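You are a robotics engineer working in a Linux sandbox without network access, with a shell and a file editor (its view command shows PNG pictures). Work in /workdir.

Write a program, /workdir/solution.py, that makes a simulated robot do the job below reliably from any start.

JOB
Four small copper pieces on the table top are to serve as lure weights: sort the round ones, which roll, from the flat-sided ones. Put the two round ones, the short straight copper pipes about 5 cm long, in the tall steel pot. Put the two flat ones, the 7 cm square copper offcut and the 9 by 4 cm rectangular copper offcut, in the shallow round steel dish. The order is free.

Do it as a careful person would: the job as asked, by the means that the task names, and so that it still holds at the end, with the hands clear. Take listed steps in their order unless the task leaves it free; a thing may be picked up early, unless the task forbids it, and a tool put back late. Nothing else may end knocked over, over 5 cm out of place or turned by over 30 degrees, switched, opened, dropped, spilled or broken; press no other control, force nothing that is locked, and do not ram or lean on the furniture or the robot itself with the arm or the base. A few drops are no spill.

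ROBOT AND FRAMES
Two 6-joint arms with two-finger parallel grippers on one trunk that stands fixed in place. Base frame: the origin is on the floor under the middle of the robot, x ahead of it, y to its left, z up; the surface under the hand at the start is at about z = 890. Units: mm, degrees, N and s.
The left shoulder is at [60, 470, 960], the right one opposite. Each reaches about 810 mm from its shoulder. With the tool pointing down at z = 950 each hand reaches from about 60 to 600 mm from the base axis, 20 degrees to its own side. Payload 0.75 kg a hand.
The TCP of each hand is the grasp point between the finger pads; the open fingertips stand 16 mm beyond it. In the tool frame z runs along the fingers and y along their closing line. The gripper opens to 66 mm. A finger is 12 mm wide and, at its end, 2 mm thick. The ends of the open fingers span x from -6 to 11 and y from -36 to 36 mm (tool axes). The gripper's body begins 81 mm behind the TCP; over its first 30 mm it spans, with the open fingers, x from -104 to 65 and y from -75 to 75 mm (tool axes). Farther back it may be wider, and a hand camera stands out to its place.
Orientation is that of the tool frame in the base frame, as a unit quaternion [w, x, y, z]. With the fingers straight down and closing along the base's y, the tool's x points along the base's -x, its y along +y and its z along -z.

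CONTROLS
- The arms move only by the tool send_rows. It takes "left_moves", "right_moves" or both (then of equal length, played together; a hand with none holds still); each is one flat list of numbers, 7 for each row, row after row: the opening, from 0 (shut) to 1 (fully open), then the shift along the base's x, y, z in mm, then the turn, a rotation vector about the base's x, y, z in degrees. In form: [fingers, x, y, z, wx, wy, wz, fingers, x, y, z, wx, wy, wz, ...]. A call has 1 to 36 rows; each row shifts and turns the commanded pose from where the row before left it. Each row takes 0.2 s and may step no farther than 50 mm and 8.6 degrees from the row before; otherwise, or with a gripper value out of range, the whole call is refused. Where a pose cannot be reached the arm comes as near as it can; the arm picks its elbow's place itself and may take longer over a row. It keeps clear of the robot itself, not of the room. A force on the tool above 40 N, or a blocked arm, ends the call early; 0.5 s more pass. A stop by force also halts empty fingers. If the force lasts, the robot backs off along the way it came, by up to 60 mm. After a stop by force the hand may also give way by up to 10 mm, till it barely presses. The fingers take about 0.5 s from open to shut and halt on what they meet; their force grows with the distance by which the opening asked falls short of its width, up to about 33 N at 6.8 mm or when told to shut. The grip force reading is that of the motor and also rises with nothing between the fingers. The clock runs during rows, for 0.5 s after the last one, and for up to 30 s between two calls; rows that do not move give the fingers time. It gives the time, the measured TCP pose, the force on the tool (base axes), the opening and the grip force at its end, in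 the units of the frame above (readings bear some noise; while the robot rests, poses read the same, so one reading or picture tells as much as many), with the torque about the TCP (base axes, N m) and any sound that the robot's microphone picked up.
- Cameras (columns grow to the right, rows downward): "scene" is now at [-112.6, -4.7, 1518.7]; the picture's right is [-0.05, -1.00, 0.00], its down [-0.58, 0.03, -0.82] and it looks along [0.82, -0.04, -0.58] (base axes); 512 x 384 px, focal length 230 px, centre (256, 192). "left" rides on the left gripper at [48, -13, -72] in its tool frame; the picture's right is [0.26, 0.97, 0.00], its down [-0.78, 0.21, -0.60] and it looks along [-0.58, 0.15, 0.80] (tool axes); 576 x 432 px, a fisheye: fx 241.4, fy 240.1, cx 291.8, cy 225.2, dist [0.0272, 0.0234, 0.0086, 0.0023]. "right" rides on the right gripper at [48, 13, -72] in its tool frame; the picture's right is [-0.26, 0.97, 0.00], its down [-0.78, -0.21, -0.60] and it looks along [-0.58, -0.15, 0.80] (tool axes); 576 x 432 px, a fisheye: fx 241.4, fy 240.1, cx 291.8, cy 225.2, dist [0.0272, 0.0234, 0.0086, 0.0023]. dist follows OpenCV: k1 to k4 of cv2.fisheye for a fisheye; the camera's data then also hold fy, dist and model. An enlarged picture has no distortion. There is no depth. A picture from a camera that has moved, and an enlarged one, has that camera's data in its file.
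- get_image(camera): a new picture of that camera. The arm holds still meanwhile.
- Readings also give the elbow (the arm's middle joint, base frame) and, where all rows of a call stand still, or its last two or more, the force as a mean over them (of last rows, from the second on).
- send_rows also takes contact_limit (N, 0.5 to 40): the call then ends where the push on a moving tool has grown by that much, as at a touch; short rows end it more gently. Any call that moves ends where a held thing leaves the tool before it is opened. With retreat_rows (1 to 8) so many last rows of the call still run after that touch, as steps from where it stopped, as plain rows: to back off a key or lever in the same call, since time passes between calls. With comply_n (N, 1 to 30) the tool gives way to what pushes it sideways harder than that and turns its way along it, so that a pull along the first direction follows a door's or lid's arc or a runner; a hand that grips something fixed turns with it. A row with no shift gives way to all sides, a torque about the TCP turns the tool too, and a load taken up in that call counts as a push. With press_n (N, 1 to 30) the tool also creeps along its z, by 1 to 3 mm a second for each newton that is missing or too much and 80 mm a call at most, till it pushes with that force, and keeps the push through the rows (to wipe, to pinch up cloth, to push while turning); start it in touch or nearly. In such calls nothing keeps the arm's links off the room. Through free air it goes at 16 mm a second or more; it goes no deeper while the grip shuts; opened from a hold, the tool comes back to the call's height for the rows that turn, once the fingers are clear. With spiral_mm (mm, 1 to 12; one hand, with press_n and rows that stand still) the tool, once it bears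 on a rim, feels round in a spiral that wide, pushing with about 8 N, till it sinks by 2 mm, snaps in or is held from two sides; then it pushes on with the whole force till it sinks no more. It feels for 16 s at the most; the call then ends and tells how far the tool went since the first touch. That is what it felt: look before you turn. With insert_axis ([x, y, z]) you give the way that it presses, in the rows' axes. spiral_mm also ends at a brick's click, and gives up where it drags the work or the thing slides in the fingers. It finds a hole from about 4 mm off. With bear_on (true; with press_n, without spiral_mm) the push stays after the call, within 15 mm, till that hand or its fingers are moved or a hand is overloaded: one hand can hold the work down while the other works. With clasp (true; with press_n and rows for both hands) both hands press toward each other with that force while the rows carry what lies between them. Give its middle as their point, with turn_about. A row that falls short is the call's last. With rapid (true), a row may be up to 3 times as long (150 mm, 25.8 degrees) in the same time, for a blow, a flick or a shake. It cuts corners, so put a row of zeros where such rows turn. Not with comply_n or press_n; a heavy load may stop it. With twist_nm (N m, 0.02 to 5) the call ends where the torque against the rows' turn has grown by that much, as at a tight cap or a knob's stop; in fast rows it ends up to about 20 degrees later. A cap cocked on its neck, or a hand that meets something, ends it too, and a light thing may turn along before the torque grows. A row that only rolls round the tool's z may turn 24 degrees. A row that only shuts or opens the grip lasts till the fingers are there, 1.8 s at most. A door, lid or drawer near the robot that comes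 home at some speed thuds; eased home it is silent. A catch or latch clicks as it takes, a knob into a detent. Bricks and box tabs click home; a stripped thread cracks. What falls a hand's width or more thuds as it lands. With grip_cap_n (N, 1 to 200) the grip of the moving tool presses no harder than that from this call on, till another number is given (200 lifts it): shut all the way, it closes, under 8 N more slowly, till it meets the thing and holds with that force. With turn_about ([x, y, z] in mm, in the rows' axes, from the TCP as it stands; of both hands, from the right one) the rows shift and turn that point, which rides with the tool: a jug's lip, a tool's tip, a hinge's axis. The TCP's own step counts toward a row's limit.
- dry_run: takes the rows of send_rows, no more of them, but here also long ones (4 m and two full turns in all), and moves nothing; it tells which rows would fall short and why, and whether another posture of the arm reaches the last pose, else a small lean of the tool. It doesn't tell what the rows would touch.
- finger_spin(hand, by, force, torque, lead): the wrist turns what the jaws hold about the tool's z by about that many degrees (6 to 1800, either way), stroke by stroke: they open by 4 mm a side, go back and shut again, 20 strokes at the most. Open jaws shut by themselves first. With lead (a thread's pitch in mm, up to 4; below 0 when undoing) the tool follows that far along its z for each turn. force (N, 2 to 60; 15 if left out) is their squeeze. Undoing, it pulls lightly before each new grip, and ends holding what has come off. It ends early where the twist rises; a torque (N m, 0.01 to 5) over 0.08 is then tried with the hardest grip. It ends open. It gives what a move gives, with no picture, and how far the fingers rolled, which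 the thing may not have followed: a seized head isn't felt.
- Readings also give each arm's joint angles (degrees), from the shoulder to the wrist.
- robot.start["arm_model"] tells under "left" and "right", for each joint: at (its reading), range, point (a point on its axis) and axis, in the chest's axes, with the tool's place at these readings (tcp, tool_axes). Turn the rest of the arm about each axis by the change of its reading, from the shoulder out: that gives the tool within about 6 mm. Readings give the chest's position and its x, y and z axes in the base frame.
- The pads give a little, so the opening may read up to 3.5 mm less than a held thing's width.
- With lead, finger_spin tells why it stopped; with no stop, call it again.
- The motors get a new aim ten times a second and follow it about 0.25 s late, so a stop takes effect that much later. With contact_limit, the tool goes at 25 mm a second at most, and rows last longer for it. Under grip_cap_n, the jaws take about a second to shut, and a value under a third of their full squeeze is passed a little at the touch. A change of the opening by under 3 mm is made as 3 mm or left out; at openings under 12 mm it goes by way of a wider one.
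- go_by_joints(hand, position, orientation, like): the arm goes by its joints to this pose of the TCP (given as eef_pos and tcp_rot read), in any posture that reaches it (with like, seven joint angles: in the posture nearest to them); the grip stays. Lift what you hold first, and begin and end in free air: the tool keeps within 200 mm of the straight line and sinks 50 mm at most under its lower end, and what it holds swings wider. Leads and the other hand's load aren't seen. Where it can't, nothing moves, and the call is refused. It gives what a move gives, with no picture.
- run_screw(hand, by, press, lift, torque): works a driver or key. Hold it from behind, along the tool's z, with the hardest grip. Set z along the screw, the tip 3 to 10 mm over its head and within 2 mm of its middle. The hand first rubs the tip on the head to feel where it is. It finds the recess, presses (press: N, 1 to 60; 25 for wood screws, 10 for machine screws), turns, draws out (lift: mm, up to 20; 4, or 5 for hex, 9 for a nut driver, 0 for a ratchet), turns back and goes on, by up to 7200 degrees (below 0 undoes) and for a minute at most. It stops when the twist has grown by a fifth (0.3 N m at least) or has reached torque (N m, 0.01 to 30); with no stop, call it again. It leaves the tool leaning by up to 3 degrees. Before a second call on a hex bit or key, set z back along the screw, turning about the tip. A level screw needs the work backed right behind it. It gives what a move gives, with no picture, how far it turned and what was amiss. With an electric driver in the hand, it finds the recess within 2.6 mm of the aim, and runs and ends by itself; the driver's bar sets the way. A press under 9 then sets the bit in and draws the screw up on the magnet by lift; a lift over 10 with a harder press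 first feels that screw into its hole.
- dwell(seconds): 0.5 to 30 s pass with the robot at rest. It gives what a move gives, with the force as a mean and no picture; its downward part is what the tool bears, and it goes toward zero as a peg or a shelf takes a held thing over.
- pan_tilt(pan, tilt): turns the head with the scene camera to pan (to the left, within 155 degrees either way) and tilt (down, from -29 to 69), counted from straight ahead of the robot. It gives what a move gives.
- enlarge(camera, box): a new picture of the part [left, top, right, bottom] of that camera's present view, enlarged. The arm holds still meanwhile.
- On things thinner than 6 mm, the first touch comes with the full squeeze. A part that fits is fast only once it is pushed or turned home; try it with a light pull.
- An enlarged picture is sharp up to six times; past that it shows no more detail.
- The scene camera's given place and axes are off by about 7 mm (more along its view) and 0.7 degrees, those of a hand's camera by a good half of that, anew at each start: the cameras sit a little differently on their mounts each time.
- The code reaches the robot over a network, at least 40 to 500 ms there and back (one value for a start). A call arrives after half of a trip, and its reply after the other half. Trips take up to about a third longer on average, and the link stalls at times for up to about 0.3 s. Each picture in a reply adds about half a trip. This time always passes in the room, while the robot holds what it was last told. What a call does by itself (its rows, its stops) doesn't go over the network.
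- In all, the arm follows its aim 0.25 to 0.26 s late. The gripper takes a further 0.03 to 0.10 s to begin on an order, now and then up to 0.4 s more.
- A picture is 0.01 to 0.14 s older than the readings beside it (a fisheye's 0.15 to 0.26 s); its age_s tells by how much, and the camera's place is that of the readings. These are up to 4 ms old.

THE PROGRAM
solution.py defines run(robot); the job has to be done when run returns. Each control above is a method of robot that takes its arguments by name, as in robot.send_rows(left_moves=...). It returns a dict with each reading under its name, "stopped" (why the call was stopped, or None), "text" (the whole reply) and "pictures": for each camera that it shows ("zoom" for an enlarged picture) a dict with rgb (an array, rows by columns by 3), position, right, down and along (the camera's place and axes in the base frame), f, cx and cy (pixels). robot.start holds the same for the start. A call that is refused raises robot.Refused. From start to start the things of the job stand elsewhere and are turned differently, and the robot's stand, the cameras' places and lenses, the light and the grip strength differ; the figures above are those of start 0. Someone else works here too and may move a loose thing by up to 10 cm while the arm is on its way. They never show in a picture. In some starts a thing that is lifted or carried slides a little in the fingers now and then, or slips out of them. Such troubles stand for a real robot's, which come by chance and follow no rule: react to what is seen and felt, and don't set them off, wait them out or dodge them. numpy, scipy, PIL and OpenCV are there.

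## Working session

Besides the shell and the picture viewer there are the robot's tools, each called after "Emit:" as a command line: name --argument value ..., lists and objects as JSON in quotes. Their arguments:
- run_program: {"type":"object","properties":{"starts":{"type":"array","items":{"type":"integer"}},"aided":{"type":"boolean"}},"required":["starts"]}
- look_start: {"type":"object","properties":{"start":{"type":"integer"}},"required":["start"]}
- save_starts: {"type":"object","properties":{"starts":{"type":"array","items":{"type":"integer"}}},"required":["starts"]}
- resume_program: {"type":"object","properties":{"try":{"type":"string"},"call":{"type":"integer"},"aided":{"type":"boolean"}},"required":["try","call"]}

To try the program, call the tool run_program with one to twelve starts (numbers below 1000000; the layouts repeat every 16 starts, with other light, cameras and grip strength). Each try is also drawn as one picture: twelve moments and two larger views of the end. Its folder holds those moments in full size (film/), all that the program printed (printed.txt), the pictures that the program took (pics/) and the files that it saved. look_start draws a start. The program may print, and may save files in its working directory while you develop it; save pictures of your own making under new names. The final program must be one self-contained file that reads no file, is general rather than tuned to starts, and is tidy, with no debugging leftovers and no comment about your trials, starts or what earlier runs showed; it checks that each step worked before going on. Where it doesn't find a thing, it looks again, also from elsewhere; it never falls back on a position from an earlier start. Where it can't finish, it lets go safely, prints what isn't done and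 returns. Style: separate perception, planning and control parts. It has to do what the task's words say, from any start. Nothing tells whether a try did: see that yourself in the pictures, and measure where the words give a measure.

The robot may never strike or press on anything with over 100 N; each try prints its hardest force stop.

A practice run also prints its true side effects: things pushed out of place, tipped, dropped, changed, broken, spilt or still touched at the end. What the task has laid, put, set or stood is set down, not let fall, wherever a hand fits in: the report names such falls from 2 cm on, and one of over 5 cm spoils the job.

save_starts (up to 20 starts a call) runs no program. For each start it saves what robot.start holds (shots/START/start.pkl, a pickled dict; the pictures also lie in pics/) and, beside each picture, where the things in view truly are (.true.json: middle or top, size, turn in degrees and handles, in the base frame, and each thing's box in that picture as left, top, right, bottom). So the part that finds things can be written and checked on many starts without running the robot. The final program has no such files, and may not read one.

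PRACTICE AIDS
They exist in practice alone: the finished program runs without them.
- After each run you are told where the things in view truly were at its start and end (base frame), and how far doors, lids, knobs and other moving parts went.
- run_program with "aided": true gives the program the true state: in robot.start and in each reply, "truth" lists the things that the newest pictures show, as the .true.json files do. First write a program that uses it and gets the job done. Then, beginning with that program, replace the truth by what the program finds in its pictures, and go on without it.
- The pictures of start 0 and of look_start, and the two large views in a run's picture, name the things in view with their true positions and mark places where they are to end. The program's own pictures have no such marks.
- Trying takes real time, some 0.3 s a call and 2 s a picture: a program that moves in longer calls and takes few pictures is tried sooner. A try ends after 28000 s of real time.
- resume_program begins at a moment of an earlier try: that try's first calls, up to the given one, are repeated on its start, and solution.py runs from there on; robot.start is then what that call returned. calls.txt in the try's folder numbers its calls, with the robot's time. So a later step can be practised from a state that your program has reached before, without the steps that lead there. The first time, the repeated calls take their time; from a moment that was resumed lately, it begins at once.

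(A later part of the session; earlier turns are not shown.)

```bash
cd /workdir; cat src/h_hand.py src/g_arm.py
```

```text
# ----------------------------------------------------------------------------
# Control: an arm that is guided by its camera
# ----------------------------------------------------------------------------
CALIBRATION_VIEWS = ((110, 15, 0), (70, 30, 35), (70, 10, -35), (90, 15, 0), (60, 25, -15), (60, 15, 20))  # height, lean, azimuth
SEARCH_VIEWS = ((90, 0, 0), (90, 10, 30), (90, 10, -30))
PRESS_DEPTH = 9.0  # how far below the brick's top the soft arm is told to go, to stay in touch with it


def needed(move, name):
    if move is None:
        raise Trouble(f"the {name} is out of reach")
    return move


class Hand(Arm):
    """Knows where it truly is and what it holds."""

    def __init__(self, link, side, lookout):
        super().__init__(link, side)
        self.lookout = lookout
        start = link.robot.start
        w, *xyz = start[f"{side}_tcp_rot"]
        tool = Pose(np.array(start[f"{side}_eef_pos"]), Rotation.from_quat([*xyz, w]).as_matrix())
        self.first_view = View(start["pictures"][side])
        self.mount = tool.inverse() @ self.first_view.pose
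        self.home = Pose(np.array([300, np.copysign(400, self.kin.shoulder[1]), 1130]), tool_axes(-Z, Y))
        self.calibrated = False
        self.load = None
        self.missed = []
        self.way_out = []  # poses that lead away from what the hand is working on

    @property
    def scene(self):
        return self.lookout.scene

    @property
    def planner(self):
        return Planner(self.kin, self.scene)

    def check_load(self):
        log("  load", self.width, self.reading("grasp_force"))
        if abs(self.width - (2 * PIPE_RADIUS if self.load.kind is PIPE else SHEET_THICKNESS)) > 5:
            name, self.load = self.load.kind.name, None
            raise Trouble(f"the {name} is not in the hand")

    def travel(self, goal):
        for q in self.planner.route(self.q, goal, self.gap, self.load):
            self.swing(q, 120 if self.load else 180)
        log("  at", self.side, self.pose.at(TIP), "q", self.q.round(), "F", self.reading("contact_force"))

    def back_out(self):
        poses, self.way_out = self.way_out, []
        if poses:
            self.follow([self.pose, *poses], speed=70)

    def park(self):
        if np.linalg.norm(self.pose.p - self.home.p) > 30:
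            if self.scene:
                self.travel(self.home)
            else:
                self.swing(self.kin.solve(self.home), 180)
        if not self.load:
            self.grip(FULL_GAP)

    def view(self):
        view = self.link.picture(self.side).placed(self.pose @ self.mount)
        for body in (finger_points(self.width, 1), finger_points(self.width, -1), self.load and self.load.hull):
            if body is not None:
                view.hide(self.pose.at(body))
        view.blind = cv2.dilate(view.blind, np.ones((9, 9), np.uint8))
        return view

    def locate(self, view, q):
        """Corrects the kinematics by a picture of the brick that was taken at some joint angles."""
        before = self.kin.true_pose(q)
        found = locate_camera(view.placed(before @ self.mount), self.lookout.reference, self.scene.brick,
                              self.scene.covered, rough=self.kin.last_seen is None)
        if found is None:
            log("  no fix")
            return False
        camera, information = found
        tool = camera @ self.mount.inverse()
        lever = np.eye(6)
        lever[:3, 3:] = np.radians(np.cross(np.eye(3), tool.p - camera.p)).T
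        log("  fix", tool.at(TIP) - before.at(TIP), before.twist_to(tool)[3:])
        return self.kin.learn(q, tool, lever @ np.linalg.inv(information) @ lever.T)

    def look(self):
        """A picture from the hand, placed by what it shows of the brick."""
        view = self.view()
        self.locate(view, self.q)
        return view.placed(self.pose @ self.mount)

    def calibrate(self):
        """Learns where the fingers and the camera truly are."""
        if self.calibrated:
            return
        views, waiting, mount, located = [self.first_view], [], None, 0
        for height, lean, azimuth in CALIBRATION_VIEWS:
            pose = self.planner.viewpoint(self.scene.brick.p, height, lean, azimuth)
            if pose is None or located >= 3:
                continue
            self.travel(pose)
            views.append(self.view())
            waiting.append((views[-1], self.q))
            mount = mount or locate_mount(views, self.mount, self.width)
            if mount:
                self.mount = mount
                located += sum(self.locate(*entry) for entry in waiting)
                waiting = []
        if located < 2:
            raise Trouble(f"the {self.side} hand cannot tell where it is")
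        self.calibrated = True

    def sight(self, piece):
        """Where a piece lies now, by the hand camera, or None if it is not near its place."""
        edges = Edges(self.look())
        tone = brick_tone(edges, self.scene.brick)
        half = np.abs(piece.kind.hull).max() + 30
        found = find_pieces(edges, piece.kind, tone, piece.pose.p - Z * piece.kind.rise, (half, half), leniency=0.2)
        if found:
            log("  sight %.2f" % found[0][0], found[0][1].pose.p - piece.pose.p, piece.pose.twist_to(found[0][1].pose)[5].round())
        else:
            log("  not sighted %.2f" % edges.support(piece.kind.shape, piece.pose))
        return found[0][1].pose if found else None

    def miss(self, name, point):
        """Asks for a new survey, unless the last one has borne out a place where the hand camera saw nothing."""
        if all(np.linalg.norm(point - other) > 4 for other in self.missed):
            self.missed.append(point)
            raise Trouble(f"the {name} is not where it was")

    def approach(self, piece, plan):
        """Goes to the start of a move on a piece, looks at the piece again and plans by what it sees."""
        self.calibrate()
        self.travel(needed(plan(self.planner, piece), piece.kind.name).poses[0])
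        seen = self.sight(piece)
        if seen and np.linalg.norm(seen.p - piece.pose.p) < 6:
            piece.pose = seen
        else:
            self.miss(piece.kind.name, piece.pose.p)
        move = needed(plan(self.planner, piece), piece.kind.name)
        if np.linalg.norm(self.pose.twist_to(move.poses[0])) > 12:
            self.travel(move.poses[0])
        self.grip(move.gaps[0])
        self.way_out = [move.poses[0]]
        return move

    def approach_vessel(self, vessel, plan):
        """Brings the load to the start of a move into a vessel, and aims by where the hand camera sees its rim."""
        expected = self.scene.vessels[vessel]
        move = needed(plan(self.planner, self.load), vessel.name)
        self.travel(move.poses[0])
        self.check_load()
        rim = fit_rim(self.view(), vessel, expected)
        log("  rim", vessel.name, None if rim is None else rim - expected)
        if rim is None:
            self.miss(vessel.name, expected)
            return move
        return replace(move, poses=[pose.shifted(level(rim - expected)) for pose in move.poses])

    def reach(self, goal, speed=50, look=False):
        self.line(goal, speed)
        if look:
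            self.look()
        miss = self.settle(goal)
        log("  reach miss %.1f" % miss, self.pose.at(TIP) - goal.at(TIP), "F", self.reading("contact_force"))
        if miss > 5:
            raise Trouble("the hand does not get to its place")


# ----------------------------------------------------------------------------
# Control: the steps of the job
# ----------------------------------------------------------------------------
def pick_pipe(hand, pipe):
    grasp = hand.approach(pipe, plan_pipe_grasp)
    hand.reach(grasp.poses[1])
    hand.grip(0.0)
    hand.load = held(pipe, grasp.poses[1])
    hand.check_load()
    hand.scene.pipes.remove(pipe)
    hand.back_out()
    hand.check_load()


def put_in_pot(hand):
    entry = hand.approach_vessel(POT, plan_pot_entry)
    hand.way_out = [entry.poses[0]]
    hand.line(entry.poses[1], 60)
    hand.settle(entry.poses[1], 4, 2)
    log("  in pot", hand.pose.at(TIP), hand.pose.at(TIP) - entry.poses[1].at(TIP), "F", hand.reading("contact_force"))
    hand.check_load()
    hand.grip(entry.gaps[1])
    hand.load = None
    hand.back_out()


def push_sheet(hand, sheet, push):
    _, landing, *poses = hand.approach(sheet, lambda planner, piece: plan_push(planner, piece, push)).poses
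    hand.reach(landing.shifted(Z * 6))
    pressed = [pose.shifted(-Z * PRESS_DEPTH) for pose in (landing, *poses)]
    try:
        hand.follow([hand.pose, pressed[0]], speed=30, free=False)
        log("  landed", hand.pose.at(TIP) - landing.at(TIP), "F", hand.reading("contact_force"))
        hand.follow(pressed, speed=30, free=False)
        short = level(poses[-1].at(TIP) - hand.pose.at(TIP))
        log("  pressed", -short, "F", hand.reading("contact_force"))
        if np.linalg.norm(short) > 2.5:
            hand.follow([pressed[-1], pressed[-1].shifted(0.9 * short)], speed=15, free=False)
            log("  pressed", hand.pose.at(TIP) - poses[-1].at(TIP), "F", hand.reading("contact_force"))
    finally:
        hand.way_out = [hand.pose.shifted(Z * 8), hand.pose.shifted(Z * 45)]
    hand.back_out()


def scoop_sheet(hand, sheet):
    scoop = hand.approach(sheet, lambda planner, piece: plan_scoop(planner, piece, LEAST_BITE))
    above, before, under, raised, shut = scoop.poses
    hand.reach(before, look=True)
    hand.way_out = [before, above]
    hand.reach(under, 30, look=True)
    hand.follow([under, raised, shut], scoop.gaps[2:], 25)
    hand.settle(shut, 4, 1)
    hand.way_out = [shut.shifted(Z * 40)]
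    hand.load = scooped(sheet, scoop)
    hand.check_load()
    hand.scene.sheets.remove(sheet)
    hand.back_out()
    left_behind = hand.sight(sheet)
    if left_behind and np.linalg.norm(left_behind.p - sheet.pose.p) < 25:
        raise Trouble(f"the {sheet.kind.name} seems to lie on the brick still")


def lay_sheet(hand, laying):
    hand.way_out = [laying.poses[0]]
    hand.line(laying.poses[1], 50)
    log("  stand", hand.pose.at(TIP) - laying.poses[1].at(TIP), "F", hand.reading("contact_force"))
    hand.load = None
    hand.follow(laying.poses[1:-1], laying.gaps[1:-1], 35)
    log("  laid", hand.pose.at(TIP) - laying.poses[-2].at(TIP), "F", hand.reading("contact_force"))
    hand.way_out = [laying.poses[-1]]
    hand.back_out()


def put_in_dish(hand):
    lay_sheet(hand, hand.approach_vessel(DISH, plan_dish_entry))


def set_down(hand, taker=None):
    """Lays the load back on the brick; a pipe so that the arm of the planner `taker` can have it."""
    if hand.load.kind is PIPE:
        rest = needed(plan_pipe_rest(hand.planner, hand.load, taker), "brick")
        hand.travel(rest.poses[0])
        hand.way_out = [rest.poses[0]]
        hand.reach(rest.poses[1], look=True)
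        hand.grip(rest.gaps[1])
        hand.load = None
        hand.back_out()
    else:
        laying = needed(plan_sheet_rest(hand.planner, hand.load), "brick")
        hand.travel(laying.poses[0])
        lay_sheet(hand, laying)


def views_of(hand, target):
    """Pictures of a place from the hand camera, each from another side."""
    hand.calibrate()
    for height, lean, azimuth in SEARCH_VIEWS:
        pose = hand.planner.viewpoint(target, height, lean, azimuth)
        if pose:
            hand.travel(pose)
            yield hand.look()
# ----------------------------------------------------------------------------
# Control: one arm
# ----------------------------------------------------------------------------
class Link:
    """The robot, with its newest readings."""

    def __init__(self, robot):
        self.robot = robot
        self.readings = dict(robot.start)

    def call(self, name, **arguments):
        try:
            reply = getattr(self.robot, name)(**arguments)
        except self.robot.Refused as refusal:
            raise Trouble(f"{name} was refused: {refusal}") from refusal
        self.readings.update(reply)
        return reply

    def picture(self, camera):
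        return View(self.call("get_image", camera=camera)["pictures"][camera])

    def enlarged(self, camera, box):
        return View(self.call("enlarge", camera=camera, box=[float(v) for v in box])["pictures"]["zoom"])


def eased(length, speed):
    """Shares of a way, one for each row, that start and end softly."""
    count = int(np.ceil(length / (speed * 0.2)))
    if count < 2:
        return np.array([0.75, 1.0])
    halvings = max(2, int(np.ceil(np.log2(length / count / 2.5))))
    steps = np.r_[0.5, np.ones(count - 1), 0.5 ** np.arange(1, halvings + 1)]
    return np.cumsum(steps) / steps.sum()


class Arm:
    """Moves the true tool along paths, leading each joint by what its friction holds back."""

    def __init__(self, link, side):
        self.link, self.side = link, side
        self.kin = Kinematics(link.robot.start, side)
        self.gap = FULL_GAP
        self.lead = np.zeros(6)

    def reading(self, name):
        return self.link.readings[f"{self.side}_{name}"]

    @property
    def q(self):
        return self.kin.joints(self.reading("joint angles"))

    @property
    def pose(self):
        return self.kin.true_pose(self.q)

    @property
    def width(self):
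        return self.reading("gripper_width")

    def friction(self, q):
        """How far each joint trails its command while it moves slowly."""
        load = np.abs(self.kin.loads(q))
        return np.array([0.15, 0.55 + 0.75 * load[1], 0.25 + 0.25 * load[2], 0.25, 0.3, 0.25])

    def send(self, rows):
        """Plays rows; returns why the robot stopped, if it did."""
        for first in range(0, len(rows), 36):
            moves = [float(value) for row in rows[first:first + 36] for value in row]
            stopped = self.link.call("send_rows", **{f"{self.side}_moves": moves})["stopped"]
            if stopped:
                self.lead = np.zeros(6)
                return stopped
        return None

    def attempt(self, path, gaps, free):
        start = reached = self.q
        command = self.kin.motor_pose(start + self.lead)
        lead = np.clip(self.lead, -self.friction(start), self.friction(start)) if free else self.lead
        way, rows = np.zeros(6), []
        for q, gap in zip(path, gaps):
            moves = np.abs(q - reached) > 0.08
            way = np.where(moves, np.sign(q - reached), way)
            reached = np.where(moves, q, reached)
            lead = np.where(moves, way * self.friction(q), lead)
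            goal = self.kin.motor_pose(q + lead)
            twist = command.twist_to(goal)
            parts = int(max(np.linalg.norm(twist[:3]) / 48, np.linalg.norm(twist[3:]) / 8.3)) + 1
            rows += [[gap / FULL_GAP, *(twist / parts)]] * parts
            command = goal
        stopped = self.send(rows + [[gaps[-1] / FULL_GAP, 0, 0, 0, 0, 0, 0]])
        if not stopped:
            self.lead = path[-1] + lead - self.q
            if free:
                friction = self.friction(self.q)
                sliding = (np.abs(self.q - start) > 0.5) & (way * (self.q - start) > 0)
                self.lead = np.where(sliding, way * friction, np.clip(self.lead, -friction, friction))
        return stopped

    def play(self, path, gaps=None, free=True):
        """Runs through joint angles, one set a row; `free` says that the tool touches nothing at the end.

        In a stretched arm, friction alone can trip the stop on force; only then does the move go on.
        """
        gaps = gaps or [self.gap] * len(path)
        for _ in range(4):
            stopped = self.attempt(path, gaps, free)
            if not stopped:
                self.gap = gaps[-1]
                return
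            done = np.linalg.norm(np.array(path) - self.q, axis=1).argmin()
            path, gaps, self.gap = path[done:], gaps[done:], gaps[done]
            log("  STOP", stopped[:90], self.q.round(), self.reading("contact_force"))
            if "force" not in stopped or self.kin.elbow_bend(self.q) > EASY_ELBOW_BEND:
                break
        raise Trouble(stopped)

    def follow(self, poses, gaps=None, speed=100, free=True):
        """Moves the tool straight from each pose to the next, the fingers from each gap to the next."""
        stations = list(zip(poses, gaps or [self.gap] * len(poses)))
        path, row_gaps = [], []
        for (start, gap), (goal, next_gap) in zip(stations, stations[1:]):
            twist = start.twist_to(goal)
            length = max(np.linalg.norm(twist[:3]), 2.5 * np.linalg.norm(twist[3:]), abs(next_gap - gap) / 2)
            steps = max(1, abs(next_gap - gap) // 6)  # the fingers cannot make smaller steps
            for share in eased(length, speed):
                path.append(self.kin.solve(start.twisted(share * twist)))
                row_gaps.append(gap + (next_gap - gap) * round(share * steps) / steps)
        self.play(path, row_gaps, free)

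    def line(self, goal, speed=100):
        self.follow([self.pose, goal], speed=speed)

    def swing(self, end, speed):
        """Moves all joints evenly to some angles."""
        start, twist = self.q, self.pose.twist_to(self.kin.true_pose(end))
        length = max(np.linalg.norm(twist[:3]), 4.5 * np.linalg.norm(twist[3:]), 4 * np.abs(end - start).max())
        self.play([start + share * (end - start) for share in eased(length, speed)])

    def settle(self, goal, within=1.5, tries=4):
        """Works the fingertips onto their goal; returns how far off they stay."""
        for _ in range(tries):
            if np.linalg.norm(self.pose.at(TIP) - goal.at(TIP)) < within:
                break
            q, end = self.q, self.kin.solve(goal)
            self.play([q + share * (end - q) for share in (0.5, 0.85, 1)])
        return np.linalg.norm(self.pose.at(TIP) - goal.at(TIP))

    def grip(self, gap):
        if gap != self.gap:
            self.gap = gap
            stopped = self.send([[gap / FULL_GAP, 0, 0, 0, 0, 0, 0]] * 2)
            if stopped:
                raise Trouble(stopped)
```

```bash
cd /workdir; cat src/f_planning.py src/fa_sheets.py
```

```text
# ----------------------------------------------------------------------------
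# Planning: room for the hand
# ----------------------------------------------------------------------------
OTHER_THINGS_HEIGHT = 65.0  # kept free over parts of the table that are not looked at

EASY_ELBOW_BEND = 38.0  # with a straighter elbow the joints' friction reads as a large force on the tool


def box_points(*limits, step=12.0):
    axes = [np.linspace(low, high, int((high - low) / step) + 2) for low, high in limits]
    points = lattice(*axes)
    return points[np.any((points == points.min(0)) | (points == points.max(0)), -1)]


def finger_points(gap, side):
    depth = span(0, 92, 4)[:, None]
    front = np.interp(depth, [0, 54, 66, 74, 77], [9, 20, 27, 27, 17])
    back = np.interp(depth, [0, 68, 74, 77], [-1, -30, -30, -24])
    x = back + (front - back) * span(0, 1, 0.25)
    faces = (gap / 2 + 0.1 * depth, gap / 2 + np.interp(depth, [0, 61, 92], [2.2, 27, 28]))
    return np.vstack([np.stack(np.broadcast_arrays(x, side * y, TIP[2] - depth), -1).reshape(-1, 3) for y in faces])


HAND_BODY = np.vstack([box_points((-30, 18), (-75, 75), (-105, -76)), box_points((15, 65), (-26, 26), (-92, -68)),
                       box_points((-104, -58), (-25, 25), (-135, -98)),
                       box_points((-40, 40), (-40, 40), (-230, -105), step=30)])


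def segment_distance(points, a, b):
    share = np.clip((points - a) @ (b - a) / ((b - a) @ (b - a)), 0, 1)
    return np.linalg.norm(points - a - share[..., None] * (b - a), axis=-1)


def free_space(scene, points, ignored=None):
    """The distance from each point to the nearest thing."""
    known = scene.within_brick(points) > -200
    beyond = np.abs(scene.brick.local(points) + Z * BRICK_SIZE[2] / 2) - BRICK_SIZE / 2
    distances = [np.linalg.norm(np.maximum(beyond, 0), axis=-1) + np.minimum(beyond.max(-1), 0)]
    for vessel, rim in scene.vessels.items():
        section = np.stack([np.linalg.norm(level(points - rim), axis=-1), points[..., 2]], -1)
        foot, top = [vessel.floor_radius + 3, vessel.floor_z], [vessel.rim_radius - 2, vessel.rim_z - 2]
        distances.append(segment_distance(section, np.array(foot), np.array(top)) - (7 if vessel is POT else 3))
        within = section[..., 0] < vessel.rim_radius
        distances.append(np.where(within, points[..., 2] - vessel.floor_z, np.inf))
        known |= within
    for piece in scene.pieces:
        known |= np.linalg.norm(level(points - piece.pose.p), axis=-1) < 80
        if piece is ignored:
            continue
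        if piece.kind is PIPE:
            ends = piece.pose.at([X * PIPE_LENGTH / 2, -X * PIPE_LENGTH / 2])
            distances.append(segment_distance(points, *ends) - PIPE_RADIUS)
        else:
            distances.append(np.hypot(np.minimum(inset(piece.corners, points), 0), points[..., 2] - piece.pose.p[2]))
    return np.min([points[..., 2] - TABLE_Z - np.where(known, 0, OTHER_THINGS_HEIGHT), *distances], 0)


def tip_of(gap, finger):
    """The tip of one finger (+1 or -1) in the tool frame."""
    return TIP + Y * finger * gap / 2


@dataclass
class Move:
    """Poses that the tool runs through, with the gap of the fingers at each."""

    poses: list
    gaps: list
    cost: float


class Planner:
    """Chooses moves that one arm can make in a scene."""

    def __init__(self, kin, scene):
        self.kin, self.scene = kin, scene

    def outward(self, point):
        return unit(level(point - self.kin.shoulder))

    def clearance(self, pose, gap, load=None, ignored=None):
        """Room beyond the margins, which grow from the fingertips to the wrist."""
        points = np.vstack([finger_points(gap, 1), finger_points(gap, -1), HAND_BODY])
        margins = np.interp(TIP[2] - points[:, 2], [0, 35, 90], [1, 3, 8])
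        if load is not None:
            points, margins = np.vstack([points, load.hull]), np.r_[margins, np.full(len(load.hull), -0.5)]
        return np.min(free_space(self.scene, pose.at(points), ignored) - margins)

    def strain(self, poses):
        """Grows as the arm nears its limits or twists its wrist; infinite out of reach."""
        joints = [self.kin.solve(pose) for pose in poses]
        slack = min(self.kin.slack(q) for q in joints)
        if slack < 0 or np.abs(np.diff(joints, axis=0)).max(initial=0) > 90:
            return np.inf
        stretch = max(0, EASY_ELBOW_BEND - min(self.kin.elbow_bend(q) for q in joints))
        return max(0, 10 - slack) + 0.7 * stretch + max(q[5] ** 2 + q[3] ** 2 for q in joints) / 80 ** 2

    def best(self, moves, load=None, ignored=None):
        """The cheapest of some moves that the arm can reach and has room for, or None."""
        chosen = None
        for move in sorted(moves, key=lambda move: move.cost):
            if chosen and move.cost >= chosen.cost:
                break
            cost = move.cost + self.strain(move.poses)
            if cost < (chosen.cost if chosen else np.inf) and self.has_room(move, load, ignored):
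                chosen = replace(move, cost=cost)
        return chosen

    def has_room(self, move, load, ignored):
        stations = list(zip(move.poses, move.gaps))
        return all(self.clearance(a.toward(b, share), gap + share * (next_gap - gap), load, ignored) >= 0
                   for (a, gap), (b, next_gap) in zip(stations, stations[1:] or stations)
                   for share in (1, 0.75, 0.5, 0.25, 0))

    def route(self, start, goal, gap, load=None):
        """Joint angles to swing through in turn, rising over whatever is in the way."""
        end = self.kin.solve(goal)
        ends = [self.kin.true_pose(start), goal]
        least = min(12, *(self.clearance(pose, gap, load) for pose in ends)) - 2
        for rise in (0, 30, 60, 90, 130, 180):
            top = min(pose.p[2] for pose in ends) + rise
            corners = [start, *(self.raised(pose, top) for pose in ends if top > pose.p[2] + 10), end]
            if all(self.clearance(self.kin.true_pose(a + share * (b - a)), gap, load) >= least
                   for a, b in zip(corners, corners[1:]) for share in np.linspace(0, 1, int(np.abs(b - a).max() / 2) + 3)):
                return corners[1:]
        raise Trouble("there is no free way for the hand")

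    def raised(self, pose, height):
        """Joint angles for a pose above a given one, drawn in toward the shoulder so as not to stretch the arm."""
        bend = self.kin.elbow_bend(self.kin.solve(pose))
        for drawn in span(0, 200, 5):
            q = self.kin.solve(pose.shifted(Z * (height - pose.p[2]) - drawn * self.outward(pose.p)))
            if self.kin.elbow_bend(q) > min(EASY_ELBOW_BEND, bend):
                break
        return q

    def viewpoint(self, target, height, lean=15.0, azimuth=0.0):
        """A pose above a point from which the hand camera sees it."""
        way = spin(azimuth) @ self.outward(target)
        moves = [Move([Pose(target + Z * (height + rise) - way * back, tool_axes(leaning(way, lean + more), np.cross(Z, way)))],
                      [FULL_GAP], (back + rise + more) / 5)
                 for back, rise, more in lattice(span(20, 140, 20), (0, 30), (0, 15))]
        move = self.best([move for move in moves if self.clearance(move.poses[0], FULL_GAP) > 25])
        return move and move.poses[0]


# ----------------------------------------------------------------------------
# Planning: the pipes
# ----------------------------------------------------------------------------
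PIPE_GAP, PIPE_RELEASE_GAP = 36.0, 26.0
POT_MARGIN = 20.0  # between the hand and the middle of the pot's wall


def pipe_grasps(pipe, gap):
    """Moves onto a lying pipe, with the tool upright or leaning along the pipe."""
    along, across = pipe.pose.R[:, 0], pipe.pose.R[:, 1]
    for lean, flip in lattice(span(-50, 50, 10), (1, -1)):
        R = tool_axes(leaning(along, lean), flip * across)
        depth = PIPE_RADIUS - 1.6 - TIP_HALF_WIDTH * abs(np.sin(np.radians(lean)))
        grasp = Pose.placing(TIP, pipe.pose.p + R[:, 2] * depth / np.cos(np.radians(lean)), R)
        yield Move([grasp.shifted(-R[:, 2] * 45), grasp], [gap, gap], abs(lean) / 4)


def plan_pipe_grasp(planner, pipe):
    return next(filter(None, (planner.best(pipe_grasps(pipe, gap), ignored=pipe) for gap in (PIPE_GAP, 26.0))), None)


def plan_pot_entry(planner, load):
    """The move that takes a held pipe deepest into the pot; its cost is about the fall that is left."""
    rim = planner.scene.vessels[POT]
    way = planner.outward(rim)
    points = np.vstack([finger_points(PIPE_RELEASE_GAP, 1), finger_points(PIPE_RELEASE_GAP, -1), HAND_BODY, load.hull])
    moves = []
    for lean, flip, ahead in lattice(span(0, 70, 5), (1, -1), span(-30, 30, 5)):
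        R = tool_axes(leaning(way, lean), flip * np.cross(Z, way))
        about_pipe = (points - load.pose.p) @ R.T + way * ahead
        off_wall = np.abs(np.linalg.norm(level(about_pipe), axis=1) - POT.rim_radius + 2)
        over_rim = np.sqrt(np.maximum(POT_MARGIN ** 2 - off_wall ** 2, 0))
        floor = np.where(over_rim > 0, POT.rim_z + over_rim, POT.floor_z + 18)
        height = np.max(floor - about_pipe[:, 2])
        release = Pose.placing(load.pose.p, level(rim + way * ahead) + Z * height, R)
        rise = max(POT.rim_z + 20 - (height + about_pipe[:, 2].min()), 5)
        if np.linalg.norm(level(release.at(load.hull) - rim), axis=1).max() < POT.floor_radius - 10:
            moves += [Move([release.shifted(Z * rise - way * back), release], [PIPE_RELEASE_GAP] * 2,
                           height - POT.floor_z - PIPE_RADIUS + back / 10) for back in (0, 15)]
    return planner.best(moves, load)


def resting_places(scene):
    """Pipes as they could lie on the brick: flat, clear of the others and well away from its edges."""
    for u, v, yaw in lattice(span(-80, 80, 16), span(-24, 24, 12), span(0, 165, 15)):
        pose = Pose(scene.brick.at([u, v, PIPE_RADIUS]), spin(yaw))
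        line = pose.at(span(-20, 20, 10)[:, None] * X)
        insets = [inset(sheet.corners, line) for sheet in scene.sheets]
        if (all(depth.max() < -5 or depth.min() > 0 for depth in insets) and scene.within_brick(line).min() > 18
                and all(np.linalg.norm(other.pose.p - pose.p) > 60 for other in scene.pipes)):
            yield Piece(PIPE, pose.shifted(Z * SHEET_THICKNESS * any(depth.min() > 0 for depth in insets)))


def pipe_settings(place, load):
    """Moves that lay a held pipe down at a place."""
    for flip in (0, 180):
        tool = Pose(place.pose.p + Z * 0.5, place.pose.R @ spin(flip)) @ load.pose.inverse()
        yield Move([tool.shifted(-tool.R[:, 2] * 35), tool], [PIPE_RELEASE_GAP] * 2, 0)


def plan_pipe_rest(planner, load, taker=None):
    """A move that lays a held pipe on the brick, well placed for the arm of `taker` if one is to take over."""
    scene, moves = planner.scene, []
    for place in resting_places(scene):
        cost = max(0, 45 - scene.within_brick(place.pose.p)) / 3
        if taker:
            aslant = abs(place.pose.R[:, 1] @ taker.outward(place.pose.p))
            cost += 10 * aslant + max(0, np.linalg.norm(place.pose.p - taker.kin.shoulder) - 540) / 8
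        moves += [replace(move, cost=cost) for move in pipe_settings(place, load)]
    return planner.best(moves, load)


def held(piece, tool):
    return Piece(piece.kind, tool.inverse() @ piece.pose)


def choose_picker(planners, pipe):
    """The side that is to pick a pipe up, if may be one that also reaches the pot; None if neither can."""
    costs = {}
    for side, planner in planners.items():
        grasp = plan_pipe_grasp(planner, pipe)
        if grasp:
            entry = plan_pot_entry(planner, held(pipe, grasp.poses[-1]))
            costs[side] = grasp.cost + (entry.cost if entry else 1000)
    return min(costs, key=costs.get, default=None)
# ----------------------------------------------------------------------------
# Planning: taking up a sheet and laying it down
# ----------------------------------------------------------------------------
# A sheet is too thin to pinch off the brick. It is pushed part way over the brick's front edge and
# taken by its faces, with one finger under it.
FULL_BITE, GOOD_BITE, LEAST_BITE = 22.0, 16.0, 14.0  # how far the lower finger gets under a sheet
LAYING_GAPS = (12.0, 30.0, 30.0)  # at first so narrow that the sheet cannot roll off the lower finger


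def lower_finger(R):
    return -np.sign(R[2, 1])


def slanted_axes(way, slope, flip):
    """Tool axes that point some degrees below a level way, with one finger above the other."""
    return tool_axes(leaning(way, 90 - slope), flip * Z)


def scoop_lines(planner, sheet):
    """Ways for a finger to go under a sheet's overhang: each with its cost, the tip's end and the bite."""
    brick = planner.scene.brick
    toward_arm = np.sign(np.cross(brick.R[:, 1], planner.outward(sheet.pose.p))[2])
    for azimuth, offset in lattice(span(-15, 37.5, 7.5), span(-12, 12, 6)):
        way = spin(toward_arm * azimuth) @ brick.R[:, 1]
        side = np.cross(Z, way)
        point = sheet.pose.p + side * offset
        rim = min(chord(sheet.corners, point + side * aside, -way) for aside in (-4, 4))
        cosine, sine, _ = heading(abs(azimuth))
        face = (brick.local(point)[1] + BRICK_SIZE[1] / 2 + 3.5 + TIP_HALF_WIDTH * sine) / cosine
        bite = min(rim - face, FULL_BITE)
        yield abs(offset) / 3 + abs(azimuth - 15) / 10 - 2 * bite, way, point - way * (rim - bite), bite


def sheet_scoops(planner, sheet, least_bite):
    """Moves that come down before a sheet, go under it, raise its near end and shut on it."""
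    for cost, way, tip, bite in scoop_lines(planner, sheet):
        if bite < least_bite:
            continue
        over_finger = max(chord(sheet.corners, tip + np.cross(Z, way) * aside, -way) for aside in (-9, 0, 9))
        ahead = (sheet.corners - tip) @ way
        for slope, flip in lattice((26, 32), (1, -1)):
            R = slanted_axes(way, slope, flip)
            lower = tip_of(FULL_GAP, lower_finger(R))
            under = Pose.placing(lower, tip - Z * (over_finger * np.tan(np.radians(slope - 6)) + 4.5), R)
            before = under.shifted(way * (ahead.min() - 10))
            raised = Pose.placing(lower, tip + Z, R)
            shut = Pose.placing(TIP, tip + way * (ahead.max() + 4) - R[:, 2] * ahead.max() + Z * 2, R)
            yield Move([before.shifted(Z * 55), before, under, raised, shut], [FULL_GAP] * 4 + [0.0],
                       cost + slope / 6)


def plan_scoop(planner, sheet, least_bite):
    return planner.best(sheet_scoops(planner, sheet, least_bite), ignored=sheet)


def scooped(sheet, scoop):
    """A sheet as it sits in the tool frame after a scoop."""
    under = scoop.poses[2]
    tip = under.at(tip_of(FULL_GAP, lower_finger(under.R)))
    flat = tool_axes(level(under.R[:, 2]), under.R[:, 1])
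    return held(sheet, Pose.placing(TIP + Z * 3, level(tip) + Z * sheet.pose.p[2], flat))


def sheet_layings(load, middle, outward):
    """Moves that stand a held sheet on its far end, let it down on the lower finger and draw that away."""
    low, high = load.corners.min(0), load.corners.max(0)
    length = high[2] - low[2]
    for azimuth, ahead, slope, flip in lattice(span(-40, 40, 10), (2, 6, 10), (42, 48), (1, -1)):
        way = spin(azimuth) @ outward
        foot = middle + way * (length / 2 + ahead)
        stand = Pose.placing([(low[0] + high[0]) / 2, 0, high[2]], foot + Z, slanted_axes(way, slope, flip))
        first = stand.at(TIP)
        last = first + way * ((foot - first) @ way - length + 4) + Z * (middle[2] + 8 - first[2])
        down = [Pose.placing(tip_of(gap, lower_finger(stand.R)), tip, slanted_axes(way, steep, flip))
                for gap, tip, steep in zip(LAYING_GAPS, (first, last, last - way * 10), (slope + 2, 78, 82))]
        yield Move([stand.shifted(Z * 50), stand, *down, down[-1].shifted(Z * 50)],
                   [0.0, 0.0, *LAYING_GAPS, LAYING_GAPS[-1]], abs(azimuth) / 10 + ahead / 2 + slope / 2)


def plan_dish_entry(planner, load):
    middle = level(planner.scene.vessels[DISH]) + Z * DISH.floor_z
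    return planner.best(sheet_layings(load, middle, planner.outward(middle)))


def plan_sheet_rest(planner, load):
    """A move that lays a held sheet on the brick, as far as may be from the other pieces."""
    scene = planner.scene
    middles = sorted(scene.brick.at(np.outer((0, -30, 30, -55, 55), X)),
                     key=lambda point: -min([np.linalg.norm(point - piece.pose.p) for piece in scene.pieces] + [90]))
    layings = (planner.best(sheet_layings(load, middle, planner.outward(middle))) for middle in middles)
    return next(filter(None, layings), None)
```

```bash
cd /workdir; cat src/fb_pushes.py src/e_kinematics.py src/da_lookout.py
```

```text
# ----------------------------------------------------------------------------
# Planning: pushing a sheet to the edge
# ----------------------------------------------------------------------------
# The shut fingertips slide on the brick, or go through the air beside it, and push the sheet's rim. The rim
# is too smooth to take a slanting push. Here places and directions are complex numbers, in the frame of the
# brick or of the sheet.
FRICTION_RADIUS = 34.0  # the lever with which friction holds a sheet against turning
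LEAST_DEPTH = 13.0  # how far a sheet's centre of weight stays inside every edge
STAND_OFF = 7.0  # between the fingers and the sheet as they come down
TIP_THICKNESS = 2.2
PUSH_LENGTHS = span(3, 60, 3)


def plane(points):
    return points[..., 0] + 1j * points[..., 1]


def space(z):
    return np.array([z.real, z.imag, 0])


def apart(corners, points):
    """How far some points all lie outside one side of a convex polygon."""
    sides = np.roll(corners, -1, -1) - corners
    offsets = (points[..., None, :] - corners[..., None]) * np.conj(sides / np.abs(sides))[..., None]
    return (-offsets.imag).min(-1).max(-1)


@dataclass
class Push:
    """The point of a sheet's rim that is pushed, the normal into the sheet, and its poses on the way; in its frame."""

    point: np.ndarray
    normal: np.ndarray
    track: list


class PushSearch:
    """Looks for the shortest series of pushes after which the arm of `taker` can scoop a sheet."""

    def __init__(self, taker, sheet):
        self.scene, self.kind = taker.scene, sheet.kind
        self.corners = plane(sheet.kind.corners)
        self.obstacles = [plane(self.scene.brick.local(other.corners))
                          for other in self.scene.pieces if other is not sheet]
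        start = self.scene.brick.inverse() @ sheet.pose
        self.start = plane(start.p), plane(start.R[:, 0])
        self.list_pushes()
        self.list_goals(taker, sheet)

    def list_pushes(self):
        pushes = []
        for a, b in zip(self.corners, np.roll(self.corners, -1)):
            length = abs(b - a)
            pushes += [(a + (b - a) * at / length, 1j * (b - a) / length) for at in span(7, length - 7, 3.5)]
        self.points, self.normals = np.array(pushes).T[..., None]
        rate = (np.conj(self.points) * self.normals).imag / FRICTION_RADIUS ** 2
        lengths = PUSH_LENGTHS / np.abs(self.normals + 1j * rate * self.points)
        angles = rate * lengths
        self.turns = np.exp(1j * angles)
        self.shifts = self.normals * lengths * np.sinc(angles / (2 * np.pi)) * np.exp(0.5j * angles)
        self.costs = 50 + PUSH_LENGTHS / 2 + np.degrees(np.abs(angles)) / 3

    def lying(self, place, facing):
        pose = Pose(space(place) + Z * SHEET_THICKNESS, spin(np.angle(facing, deg=True)))
        return Piece(self.kind, self.scene.brick @ pose)

    def list_goals(self, taker, sheet):
        """For each turn of the sheet, how far it reaches out; and the places along the edge where it can be taken."""
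        self.yaws, front = span(-180, 180, 4), -0.5j * BRICK_SIZE[1]
        facings = np.exp(1j * np.radians(self.yaws))
        reaches = 40 + np.array([max(bite for *_, bite in scoop_lines(taker, self.lying(front + 40j, facing)))
                                 for facing in facings])
        self.reaches = np.min([np.interp(self.yaws + off, self.yaws, reaches, period=360) for off in (-4, 0, 4)], 0)
        good = self.yaws[self.reaches > LEAST_DEPTH + FULL_BITE]
        self.turns_left = np.abs(wrap(self.yaws[:, None] - good)).min(1)
        self.alongs = span(-100, 100, 10)
        facing = facings[self.reaches.argmax()]
        scoops = [taker.best(sheet_scoops(taker, self.lying(front + along + 20j, facing), 18), ignored=sheet)
                  for along in self.alongs]
        good = self.alongs[[scoop is not None and taker.strain(scoop.poses) < 6 for scoop in scoops]]
        self.slides_left = np.abs(self.alongs[:, None] - good).min(1, initial=1000)

    def way_left(self, places, facings):
        """About how many millimetres of pushing are left, and how far a finger would get under the sheet."""
        yaws, depths = np.angle(facings, deg=True), places.imag + BRICK_SIZE[1] / 2
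        bites = np.minimum(np.interp(yaws, self.yaws, self.reaches) - depths, FULL_BITE + 2)
        slides = np.interp(places.real, self.alongs, self.slides_left)
        turns = np.interp(yaws, self.yaws, self.turns_left)
        return np.maximum(depths - 18, 0) + 2 * turns + slides, np.where(slides > 0, 0, bites)

    def within(self, places):
        return np.minimum(BRICK_SIZE[0] / 2 - np.abs(places.real), BRICK_SIZE[1] / 2 - np.abs(places.imag))

    def room(self, places, facings):
        corners = places[..., None] + facings[..., None] * self.corners
        return np.min([np.maximum(apart(corners, other), apart(other, corners)) for other in self.obstacles]
                      + [np.full(places.shape, np.inf)], 0)

    def expand(self, place, facing):
        """The poses that each push leads through, and what it costs to go that far; infinite where it cannot be done."""
        places, facings = place + facing * self.shifts, facing * self.turns
        landing = place + facing * (self.points - self.normals * (STAND_OFF + TIP_THICKNESS))
        tips = np.hstack([landing, places + facings * (self.points - self.normals * TIP_THICKNESS)])
        within = self.within(tips)
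        footing = np.min([np.where(within[:, :1] > 0, within - 4, -within - 8)]
                         + [apart(other, tips[..., None]) - 8 for other in self.obstacles], 0)
        footing = np.minimum.accumulate(footing, 1)[:, 1:]
        free = ((footing > 0) & (self.within(places) >= min(LEAST_DEPTH, self.within(place)))
                & (self.room(places, facings) >= min(5, self.room(np.array(place), np.array(facing)))))
        costs = self.costs + 4 * np.maximum(5 - footing, 0)
        return places, facings, np.where(np.logical_and.accumulate(free, 1), costs, np.inf)

    def plans(self):
        """Series of pushes, each with the sheet as it lies before it, and their costs; the cheapest first."""
        beam, done = [(0.0, *self.start, ())], []
        for _ in range(6):
            places, facings, costs = map(np.array, zip(*(self.expand(place, facing) for _, place, facing, _ in beam)))
            costs += np.array([node[0] for node in beam])[:, None, None]
            left, bites = self.way_left(places, facings)

            def spread(scores, count):
                chosen = {}
                for flat in np.argsort(scores, None)[:min(np.isfinite(scores).sum(), 100 * count)]:
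                    at = np.unravel_index(flat, scores.shape)
                    cell = np.round(places[at] / 8), round(np.angle(facings[at], deg=True) / 10)
                    chosen.setdefault(cell, (at, beam[at[0]][3] + ((*beam[at[0]][1:3], *at[1:]),)))
                return list(chosen.values())[:count]

            totals = np.where(bites > 19, costs + 6 * (FULL_BITE + 2 - bites), np.inf)
            done += [(totals[at], steps) for at, steps in spread(totals, 20)]
            beam = [(costs[at], places[at], facings[at], steps) for at, steps in spread(costs + 2 * left, 60)]
            if not beam:
                break
        return [(cost, [(self.lying(place, facing), self.push(*push)) for place, facing, *push in steps])
                for cost, steps in sorted(done, key=lambda plan: plan[0])]

    def push(self, index, last):
        track = [Pose(space(self.shifts[index, step]), spin(np.angle(self.turns[index, step], deg=True)))
                 for step in range(last % 4, last + 1, 4)]
        return Push(space(self.points[index, 0]), space(self.normals[index, 0]), track)


def plan_push(planner, sheet, push, ignored=None):
    """A move that sets the shut fingertips down beside a sheet and leads them, flat against its rim, along a push."""
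    moves = []
    for lean, flip in lattice((0, 15, -15, 30, -30), (1, -1)):
        R = tool_axes(leaning(np.cross(Z, push.normal), lean), flip * push.normal)
        foot = TIP - X * TIP_HALF_WIDTH * np.sign(np.round(R[2, 0], 3))
        touch = Pose.placing(foot, push.point - push.normal * TIP_THICKNESS + Z * (1 + abs(lean) / 30), R)
        landing = touch.shifted(-push.normal * STAND_OFF)
        poses = [landing.shifted(Z * 50), landing, touch, *(pose @ touch for pose in push.track)]
        moves.append(Move([sheet.pose @ pose for pose in poses], [0.0] * len(poses), abs(lean) / 3))
    return planner.best(moves, ignored=ignored or sheet)


def choose_pusher(planners, lying, push, sheet):
    moves = {side: plan_push(planner, lying, push, sheet) for side, planner in planners.items()}
    return min(filter(moves.get, moves), key=lambda side: moves[side].cost, default=None)


def plan_shift(planners, taker):
    """The side, the sheet and the push that begin the best series for any sheet on the brick, or None."""
    plans = [(cost, sheet, steps) for sheet in taker.scene.sheets if sheet.pose.p[2] > BRICK_Z
             for cost, steps in PushSearch(taker, sheet).plans()]
    for _, sheet, steps in sorted(plans, key=lambda plan: plan[0]):
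        lying, push = steps[-1]
        end = Piece(sheet.kind, lying.pose @ push.track[-1])
        if (taker.best(sheet_scoops(taker, end, GOOD_BITE + 2), ignored=sheet)
                and all(choose_pusher(planners, *step, sheet) for step in steps)):
            log("  series", len(steps), "cost %.0f" % _)
            return choose_pusher(planners, *steps[0], sheet), sheet, steps[0][1]
    return None
# ----------------------------------------------------------------------------
# Planning: the arm's kinematics, with the errors that the hand camera has shown
# ----------------------------------------------------------------------------
class Kinematics:
    """Joints: waist, shoulder, elbow, forearm roll, wrist bend, tool roll; both arms counted alike."""

    MOVING = [0, 1, 3, 4, 5, 6]
    LEAST_ELBOW_BEND, LEAST_WRIST_BEND, JOINT_MARGIN = 17.0, 15.0, 5.0
    # joint offsets, sag of the joints, shift and tilt of the stand, shift and turn of the tool
    PRIOR = np.r_[1, 1, 1, 2.5, 2.5, 3, [0.7] * 5, 12, 12, 4, 0.6, 0.6, 0.6, [1.0] * 3, [0.5] * 3]

    def __init__(self, start, side):
        model = start["arm_model"][side]
        points = np.array(model["point"])
        mirror = np.sign(model["axis"][0][2])
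        self.signs = np.array([mirror, 1, 1, mirror, 1, mirror])
        self.shoulder = points[1] + start["chest position"]
        upper = points[3] - points[1]
        self.upper, self.fore = np.linalg.norm(upper), np.linalg.norm(points[5] - points[3])
        self.hand = np.linalg.norm(model["tcp"] - points[5])
        outward = unit(level(points[5] - points[1]))
        self.crook = np.degrees(np.arctan2(upper @ outward, upper[2])) - model["at"][1]
        self.limits = np.array(model["range"])[self.MOVING] + [self.JOINT_MARGIN, -self.JOINT_MARGIN]
        self.limits[2, 0] = self.crook + self.LEAST_ELBOW_BEND
        self.limits[4, 0] = self.LEAST_WRIST_BEND
        self.errors = np.zeros(len(self.PRIOR))
        self.doubt = np.diag(self.PRIOR ** 2)
        self.last_seen = None

    def joints(self, reading):
        return np.array(reading)[self.MOVING] * self.signs

    def chain(self, q):
        """The tool's pose by the motors, a point on each joint's axis, and these axes."""
        waist = spin(q[0])
        elbow = self.shoulder + waist @ pitch(q[1] + self.crook)[:, 2] * self.upper
        fore = waist @ pitch(q[1] + q[2])
        wrist = elbow + fore[:, 2] * self.fore
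        rolled = fore @ spin(q[3])
        R = rolled @ pitch(q[4]) @ spin(q[5])
        points = np.array([self.shoulder, self.shoulder, elbow, wrist, wrist, wrist])
        axes = np.array([Z, waist[:, 1], waist[:, 1], fore[:, 2], rolled[:, 1], R[:, 2]])
        return Pose(wrist + R[:, 2] * self.hand, R), points, axes

    def motor_pose(self, q):
        return self.chain(q)[0]

    def motor_joints(self, pose):
        """Joint angles for a pose by the motors; the elbow is straight where it is out of reach."""
        arm = pose.p - pose.R[:, 2] * self.hand - self.shoulder
        cosine = (arm @ arm - self.upper ** 2 - self.fore ** 2) / (2 * self.upper * self.fore)
        bend = np.arccos(np.clip(cosine, -1, 1))
        shoulder = np.arctan2(np.hypot(arm[0], arm[1]), arm[2]) - np.arctan2(
            self.fore * np.sin(bend), self.upper + self.fore * np.cos(bend))
        q = [yaw_of(arm), np.degrees(shoulder) - self.crook, np.degrees(bend) + self.crook]
        W = (spin(q[0]) @ pitch(q[1] + q[2])).T @ pose.R
        wrist = [np.arctan2(W[1, 2], W[0, 2]), np.arccos(np.clip(W[2, 2], -1, 1)), np.arctan2(W[2, 1], -W[2, 0])]
        return np.r_[q, np.degrees(wrist)]

    def loads(self, q):
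        """The torque of the arm's weight on each joint, as a share of its greatest."""
        pose, points, axes = self.chain(q)
        masses = (((points[1] + points[2]) / 2, 0.8, 1), ((points[2] + points[3]) / 2, 0.8, 2),
                  (pose.at([-8, 0, -110]), 0.9, 5))
        torque = np.zeros(6)
        for centre, mass, last in masses:
            torque[:last + 1] += mass * np.sum(np.cross(centre - points, -Z) * axes, -1)[:last + 1]
        return torque / [1, 1000, 500, 80, 80, 80]

    def error_effects(self, q):
        """The twist of the tool for a unit of each error."""
        pose, points, axes = self.chain(q)

        def hinges(hinge_axes, hinge_points):
            return np.hstack([np.radians(np.cross(hinge_axes, pose.p - hinge_points)), hinge_axes])

        def slides(slide_axes):
            return np.hstack([slide_axes, np.zeros((3, 3))])

        joints = hinges(axes, points)
        return np.vstack([joints, (joints * self.loads(q)[:, None])[1:], slides(np.eye(3)),
                          hinges(np.eye(3), np.array([400, 0, BRICK_Z])),
                          slides(pose.R.T), hinges(pose.R.T, pose.at(TIP))]).T

    def true_pose(self, q):
        return self.motor_pose(q).twisted(self.error_effects(q) @ self.errors)

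    def solve(self, pose):
        """Joint angles that truly give this pose."""
        q = self.motor_joints(pose)
        for _ in range(4):
            twist = self.error_effects(q) @ self.errors
            q = self.motor_joints(Pose(pose.p - twist[:3], turn(-twist[3:]) @ pose.R))
        return q

    def elbow_bend(self, q):
        return q[2] - self.crook

    def slack(self, q):
        """Degrees to the nearest joint limit; below zero the angles cannot be used."""
        return min((q - self.limits[:, 0]).min(), (self.limits[:, 1] - q).min())

    def learn(self, q, seen, noise):
        """Takes in a true tool pose seen at these angles; False if it is past belief."""
        doubt = self.doubt.copy()
        if self.last_seen is not None:
            moved = min(np.abs(q - self.last_seen).max() / 30, 1)
            doubt[:6, :6] += np.diag([0.05, 0.08, 0.08, 0.15, 0.15, 0.15]) ** 2 * (0.1 + moved)
        effects = self.error_effects(q)
        surprise = self.motor_pose(q).twist_to(seen) - effects @ self.errors
        spread = effects @ doubt @ effects.T + noise + np.diag([0.3] * 3 + [0.1] * 3) ** 2
        if surprise @ np.linalg.solve(spread, surprise) > 150:
            return False
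        gain = doubt @ effects.T @ np.linalg.inv(spread)
        self.errors = self.errors + gain @ surprise
        self.doubt = doubt - gain @ effects @ doubt
        self.last_seen = q
        return True


# ----------------------------------------------------------------------------
# Perception: surveys with the head camera
# ----------------------------------------------------------------------------
WORK_CENTRE, WORK_HALF = np.array([480.0, 0.0, TABLE_Z]), (380, 520)
HEAD_POSES = ((0, 48), (20, 42), (-20, 42), (0, 58))  # pan, tilt


class Lookout:
    """Keeps the scene up to date."""

    def __init__(self, link):
        self.link = link
        self.error = None  # of the head camera, in its own frame
        self.head = self.wide = self.first_wide = None
        self.reference = None  # the picture of the brick that hand cameras are located against
        self.scene = None

    def corrected(self, view):
        return view if self.error is None else view.placed(view.pose @ self.error)

    def overview(self, head):
        if head != self.head:
            self.link.call("pan_tilt", pan=head[0], tilt=head[1])
            self.head = head
        self.wide = self.link.picture("scene")
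        return self.corrected(self.wide)

    def close_up(self, point, half):
        wide = self.corrected(self.wide)
        reach = wide.size * np.clip(half * wide.focal[0] / wide.pose.local(point)[2] / wide.size[0], 1 / 12, 1 / 2)
        centre = np.clip(wide.project(point), reach, wide.size - reach)
        return self.corrected(self.link.enlarged("scene", [*(centre - reach), *(centre + reach)]))

    def locate_brick(self):
        brick = find_brick(self.corrected(self.wide), WORK_CENTRE, WORK_HALF)
        if brick is None:
            return None
        view = self.close_up(brick.p, 155)
        if self.error is None:
            self.error, brick = level_camera(view, brick)
            view = self.corrected(view)
        edges = Edges(view)
        self.reference = view
        return edges.fit(brick_shape, brick, (8, 3, 2), brick_tone(edges, brick) - [0.2, 0, 0])

    def locate_vessel(self, vessel, taken=()):
        """The middle of a vessel's rim and a close-up of it, or None for both."""
        rim = find_vessel(self.corrected(self.wide), vessel, WORK_CENTRE, WORK_HALF, taken)
        if rim is None:
            return None, None
        view = self.close_up(rim - Z * (vessel.rim_z - TABLE_Z) / 3, 130)
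        return Edges(view).fit(vessel_shape(vessel), Pose(rim, np.eye(3)), (10, 6, 3, 2)).p, view

    def survey(self):
        """Finds the brick and the vessels, turning the head if need be."""
        for head in HEAD_POSES:
            self.overview(head)
            brick = self.locate_brick()
            pot, _ = self.locate_vessel(POT)
            dish, view = self.locate_vessel(DISH, [] if pot is None else [pot])
            if all(thing is not None for thing in (brick, pot, dish)):
                self.first_wide = self.first_wide or self.wide
                self.scene = Scene(brick, {POT: pot, DISH: dish}, copper_area(view, DISH, dish))
                return self.scene
        raise Trouble("the brick, the pot and the dish are not all to be seen")

    def find(self, wanted):
        """Looks for the wanted pieces on the brick, and then wherever something coppery has turned up."""
        self.add_pieces(self.reference, self.scene.brick.p, wanted)
        for place in self.reddened_places():
            if self.scene.missing(wanted):
                self.add_pieces(self.close_up(place, 150), place, wanted)

    def reddened_places(self):
        """The places off the brick that have grown most like copper since the first survey."""
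        scene = self.scene
        grid = WORK_CENTRE + lattice(*(span(-half, half, 5) for half in WORK_HALF), [0])
        grid[:, 2] = scene.ground(grid)
        before, now = (Edges(self.corrected(view)).tones_at(grid) for view in (self.first_wide, self.wide))
        eye = self.corrected(self.wide).pose.p
        behind_brick = scene.within_brick(eye + (grid - eye) * (eye[2] - BRICK_Z) / (eye[2] - grid[:, 2:])) > -5
        gain = np.where(behind_brick, 0, (now - before) @ [0.3, 1, 0])
        places = []
        while gain.max() > 0.25 and len(places) < 5:
            places.append(grid[gain.argmax()])
            gain[np.linalg.norm(grid - places[-1], axis=1) < 70] = 0
        return places

    def add_pieces(self, view, centre, wanted):
        """Adds to the scene the missing pieces that a picture shows on the level surface around a point."""
        scene, edges, tone = self.scene, Edges(view), brick_tone(Edges(self.reference), self.scene.brick)
        half = np.abs(scene.brick.R[:2, :2]) @ BRICK_SIZE[:2] / 2 + 52 if scene.within_brick(centre) > 0 else (100, 100)
        for kinds, pieces in (([PIPE], scene.pipes), (SHEETS, scene.sheets)):
            found = [find for kind in kinds if scene.missing(wanted)[kind.name]
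                     for find in find_pieces(edges, kind, tone, centre, half, 2)]
            for score, piece in distinct([(np.inf, known) for known in pieces] + found)[len(pieces):]:
                ground = scene.ground(piece.pose.p)
                log("  find", piece.kind.name, piece.kind in SHEETS[1::2], "%.2f" % score, piece.pose.p, "%.0f" % yaw_of(piece.pose.R[:, 0]), ground)
                delivered = ground == (POT if piece.kind is PIPE else DISH).floor_z
                if scene.missing(wanted)[piece.kind.name] and abs(ground - centre[2]) < 2 and not delivered:
                    pieces.append(piece)
```

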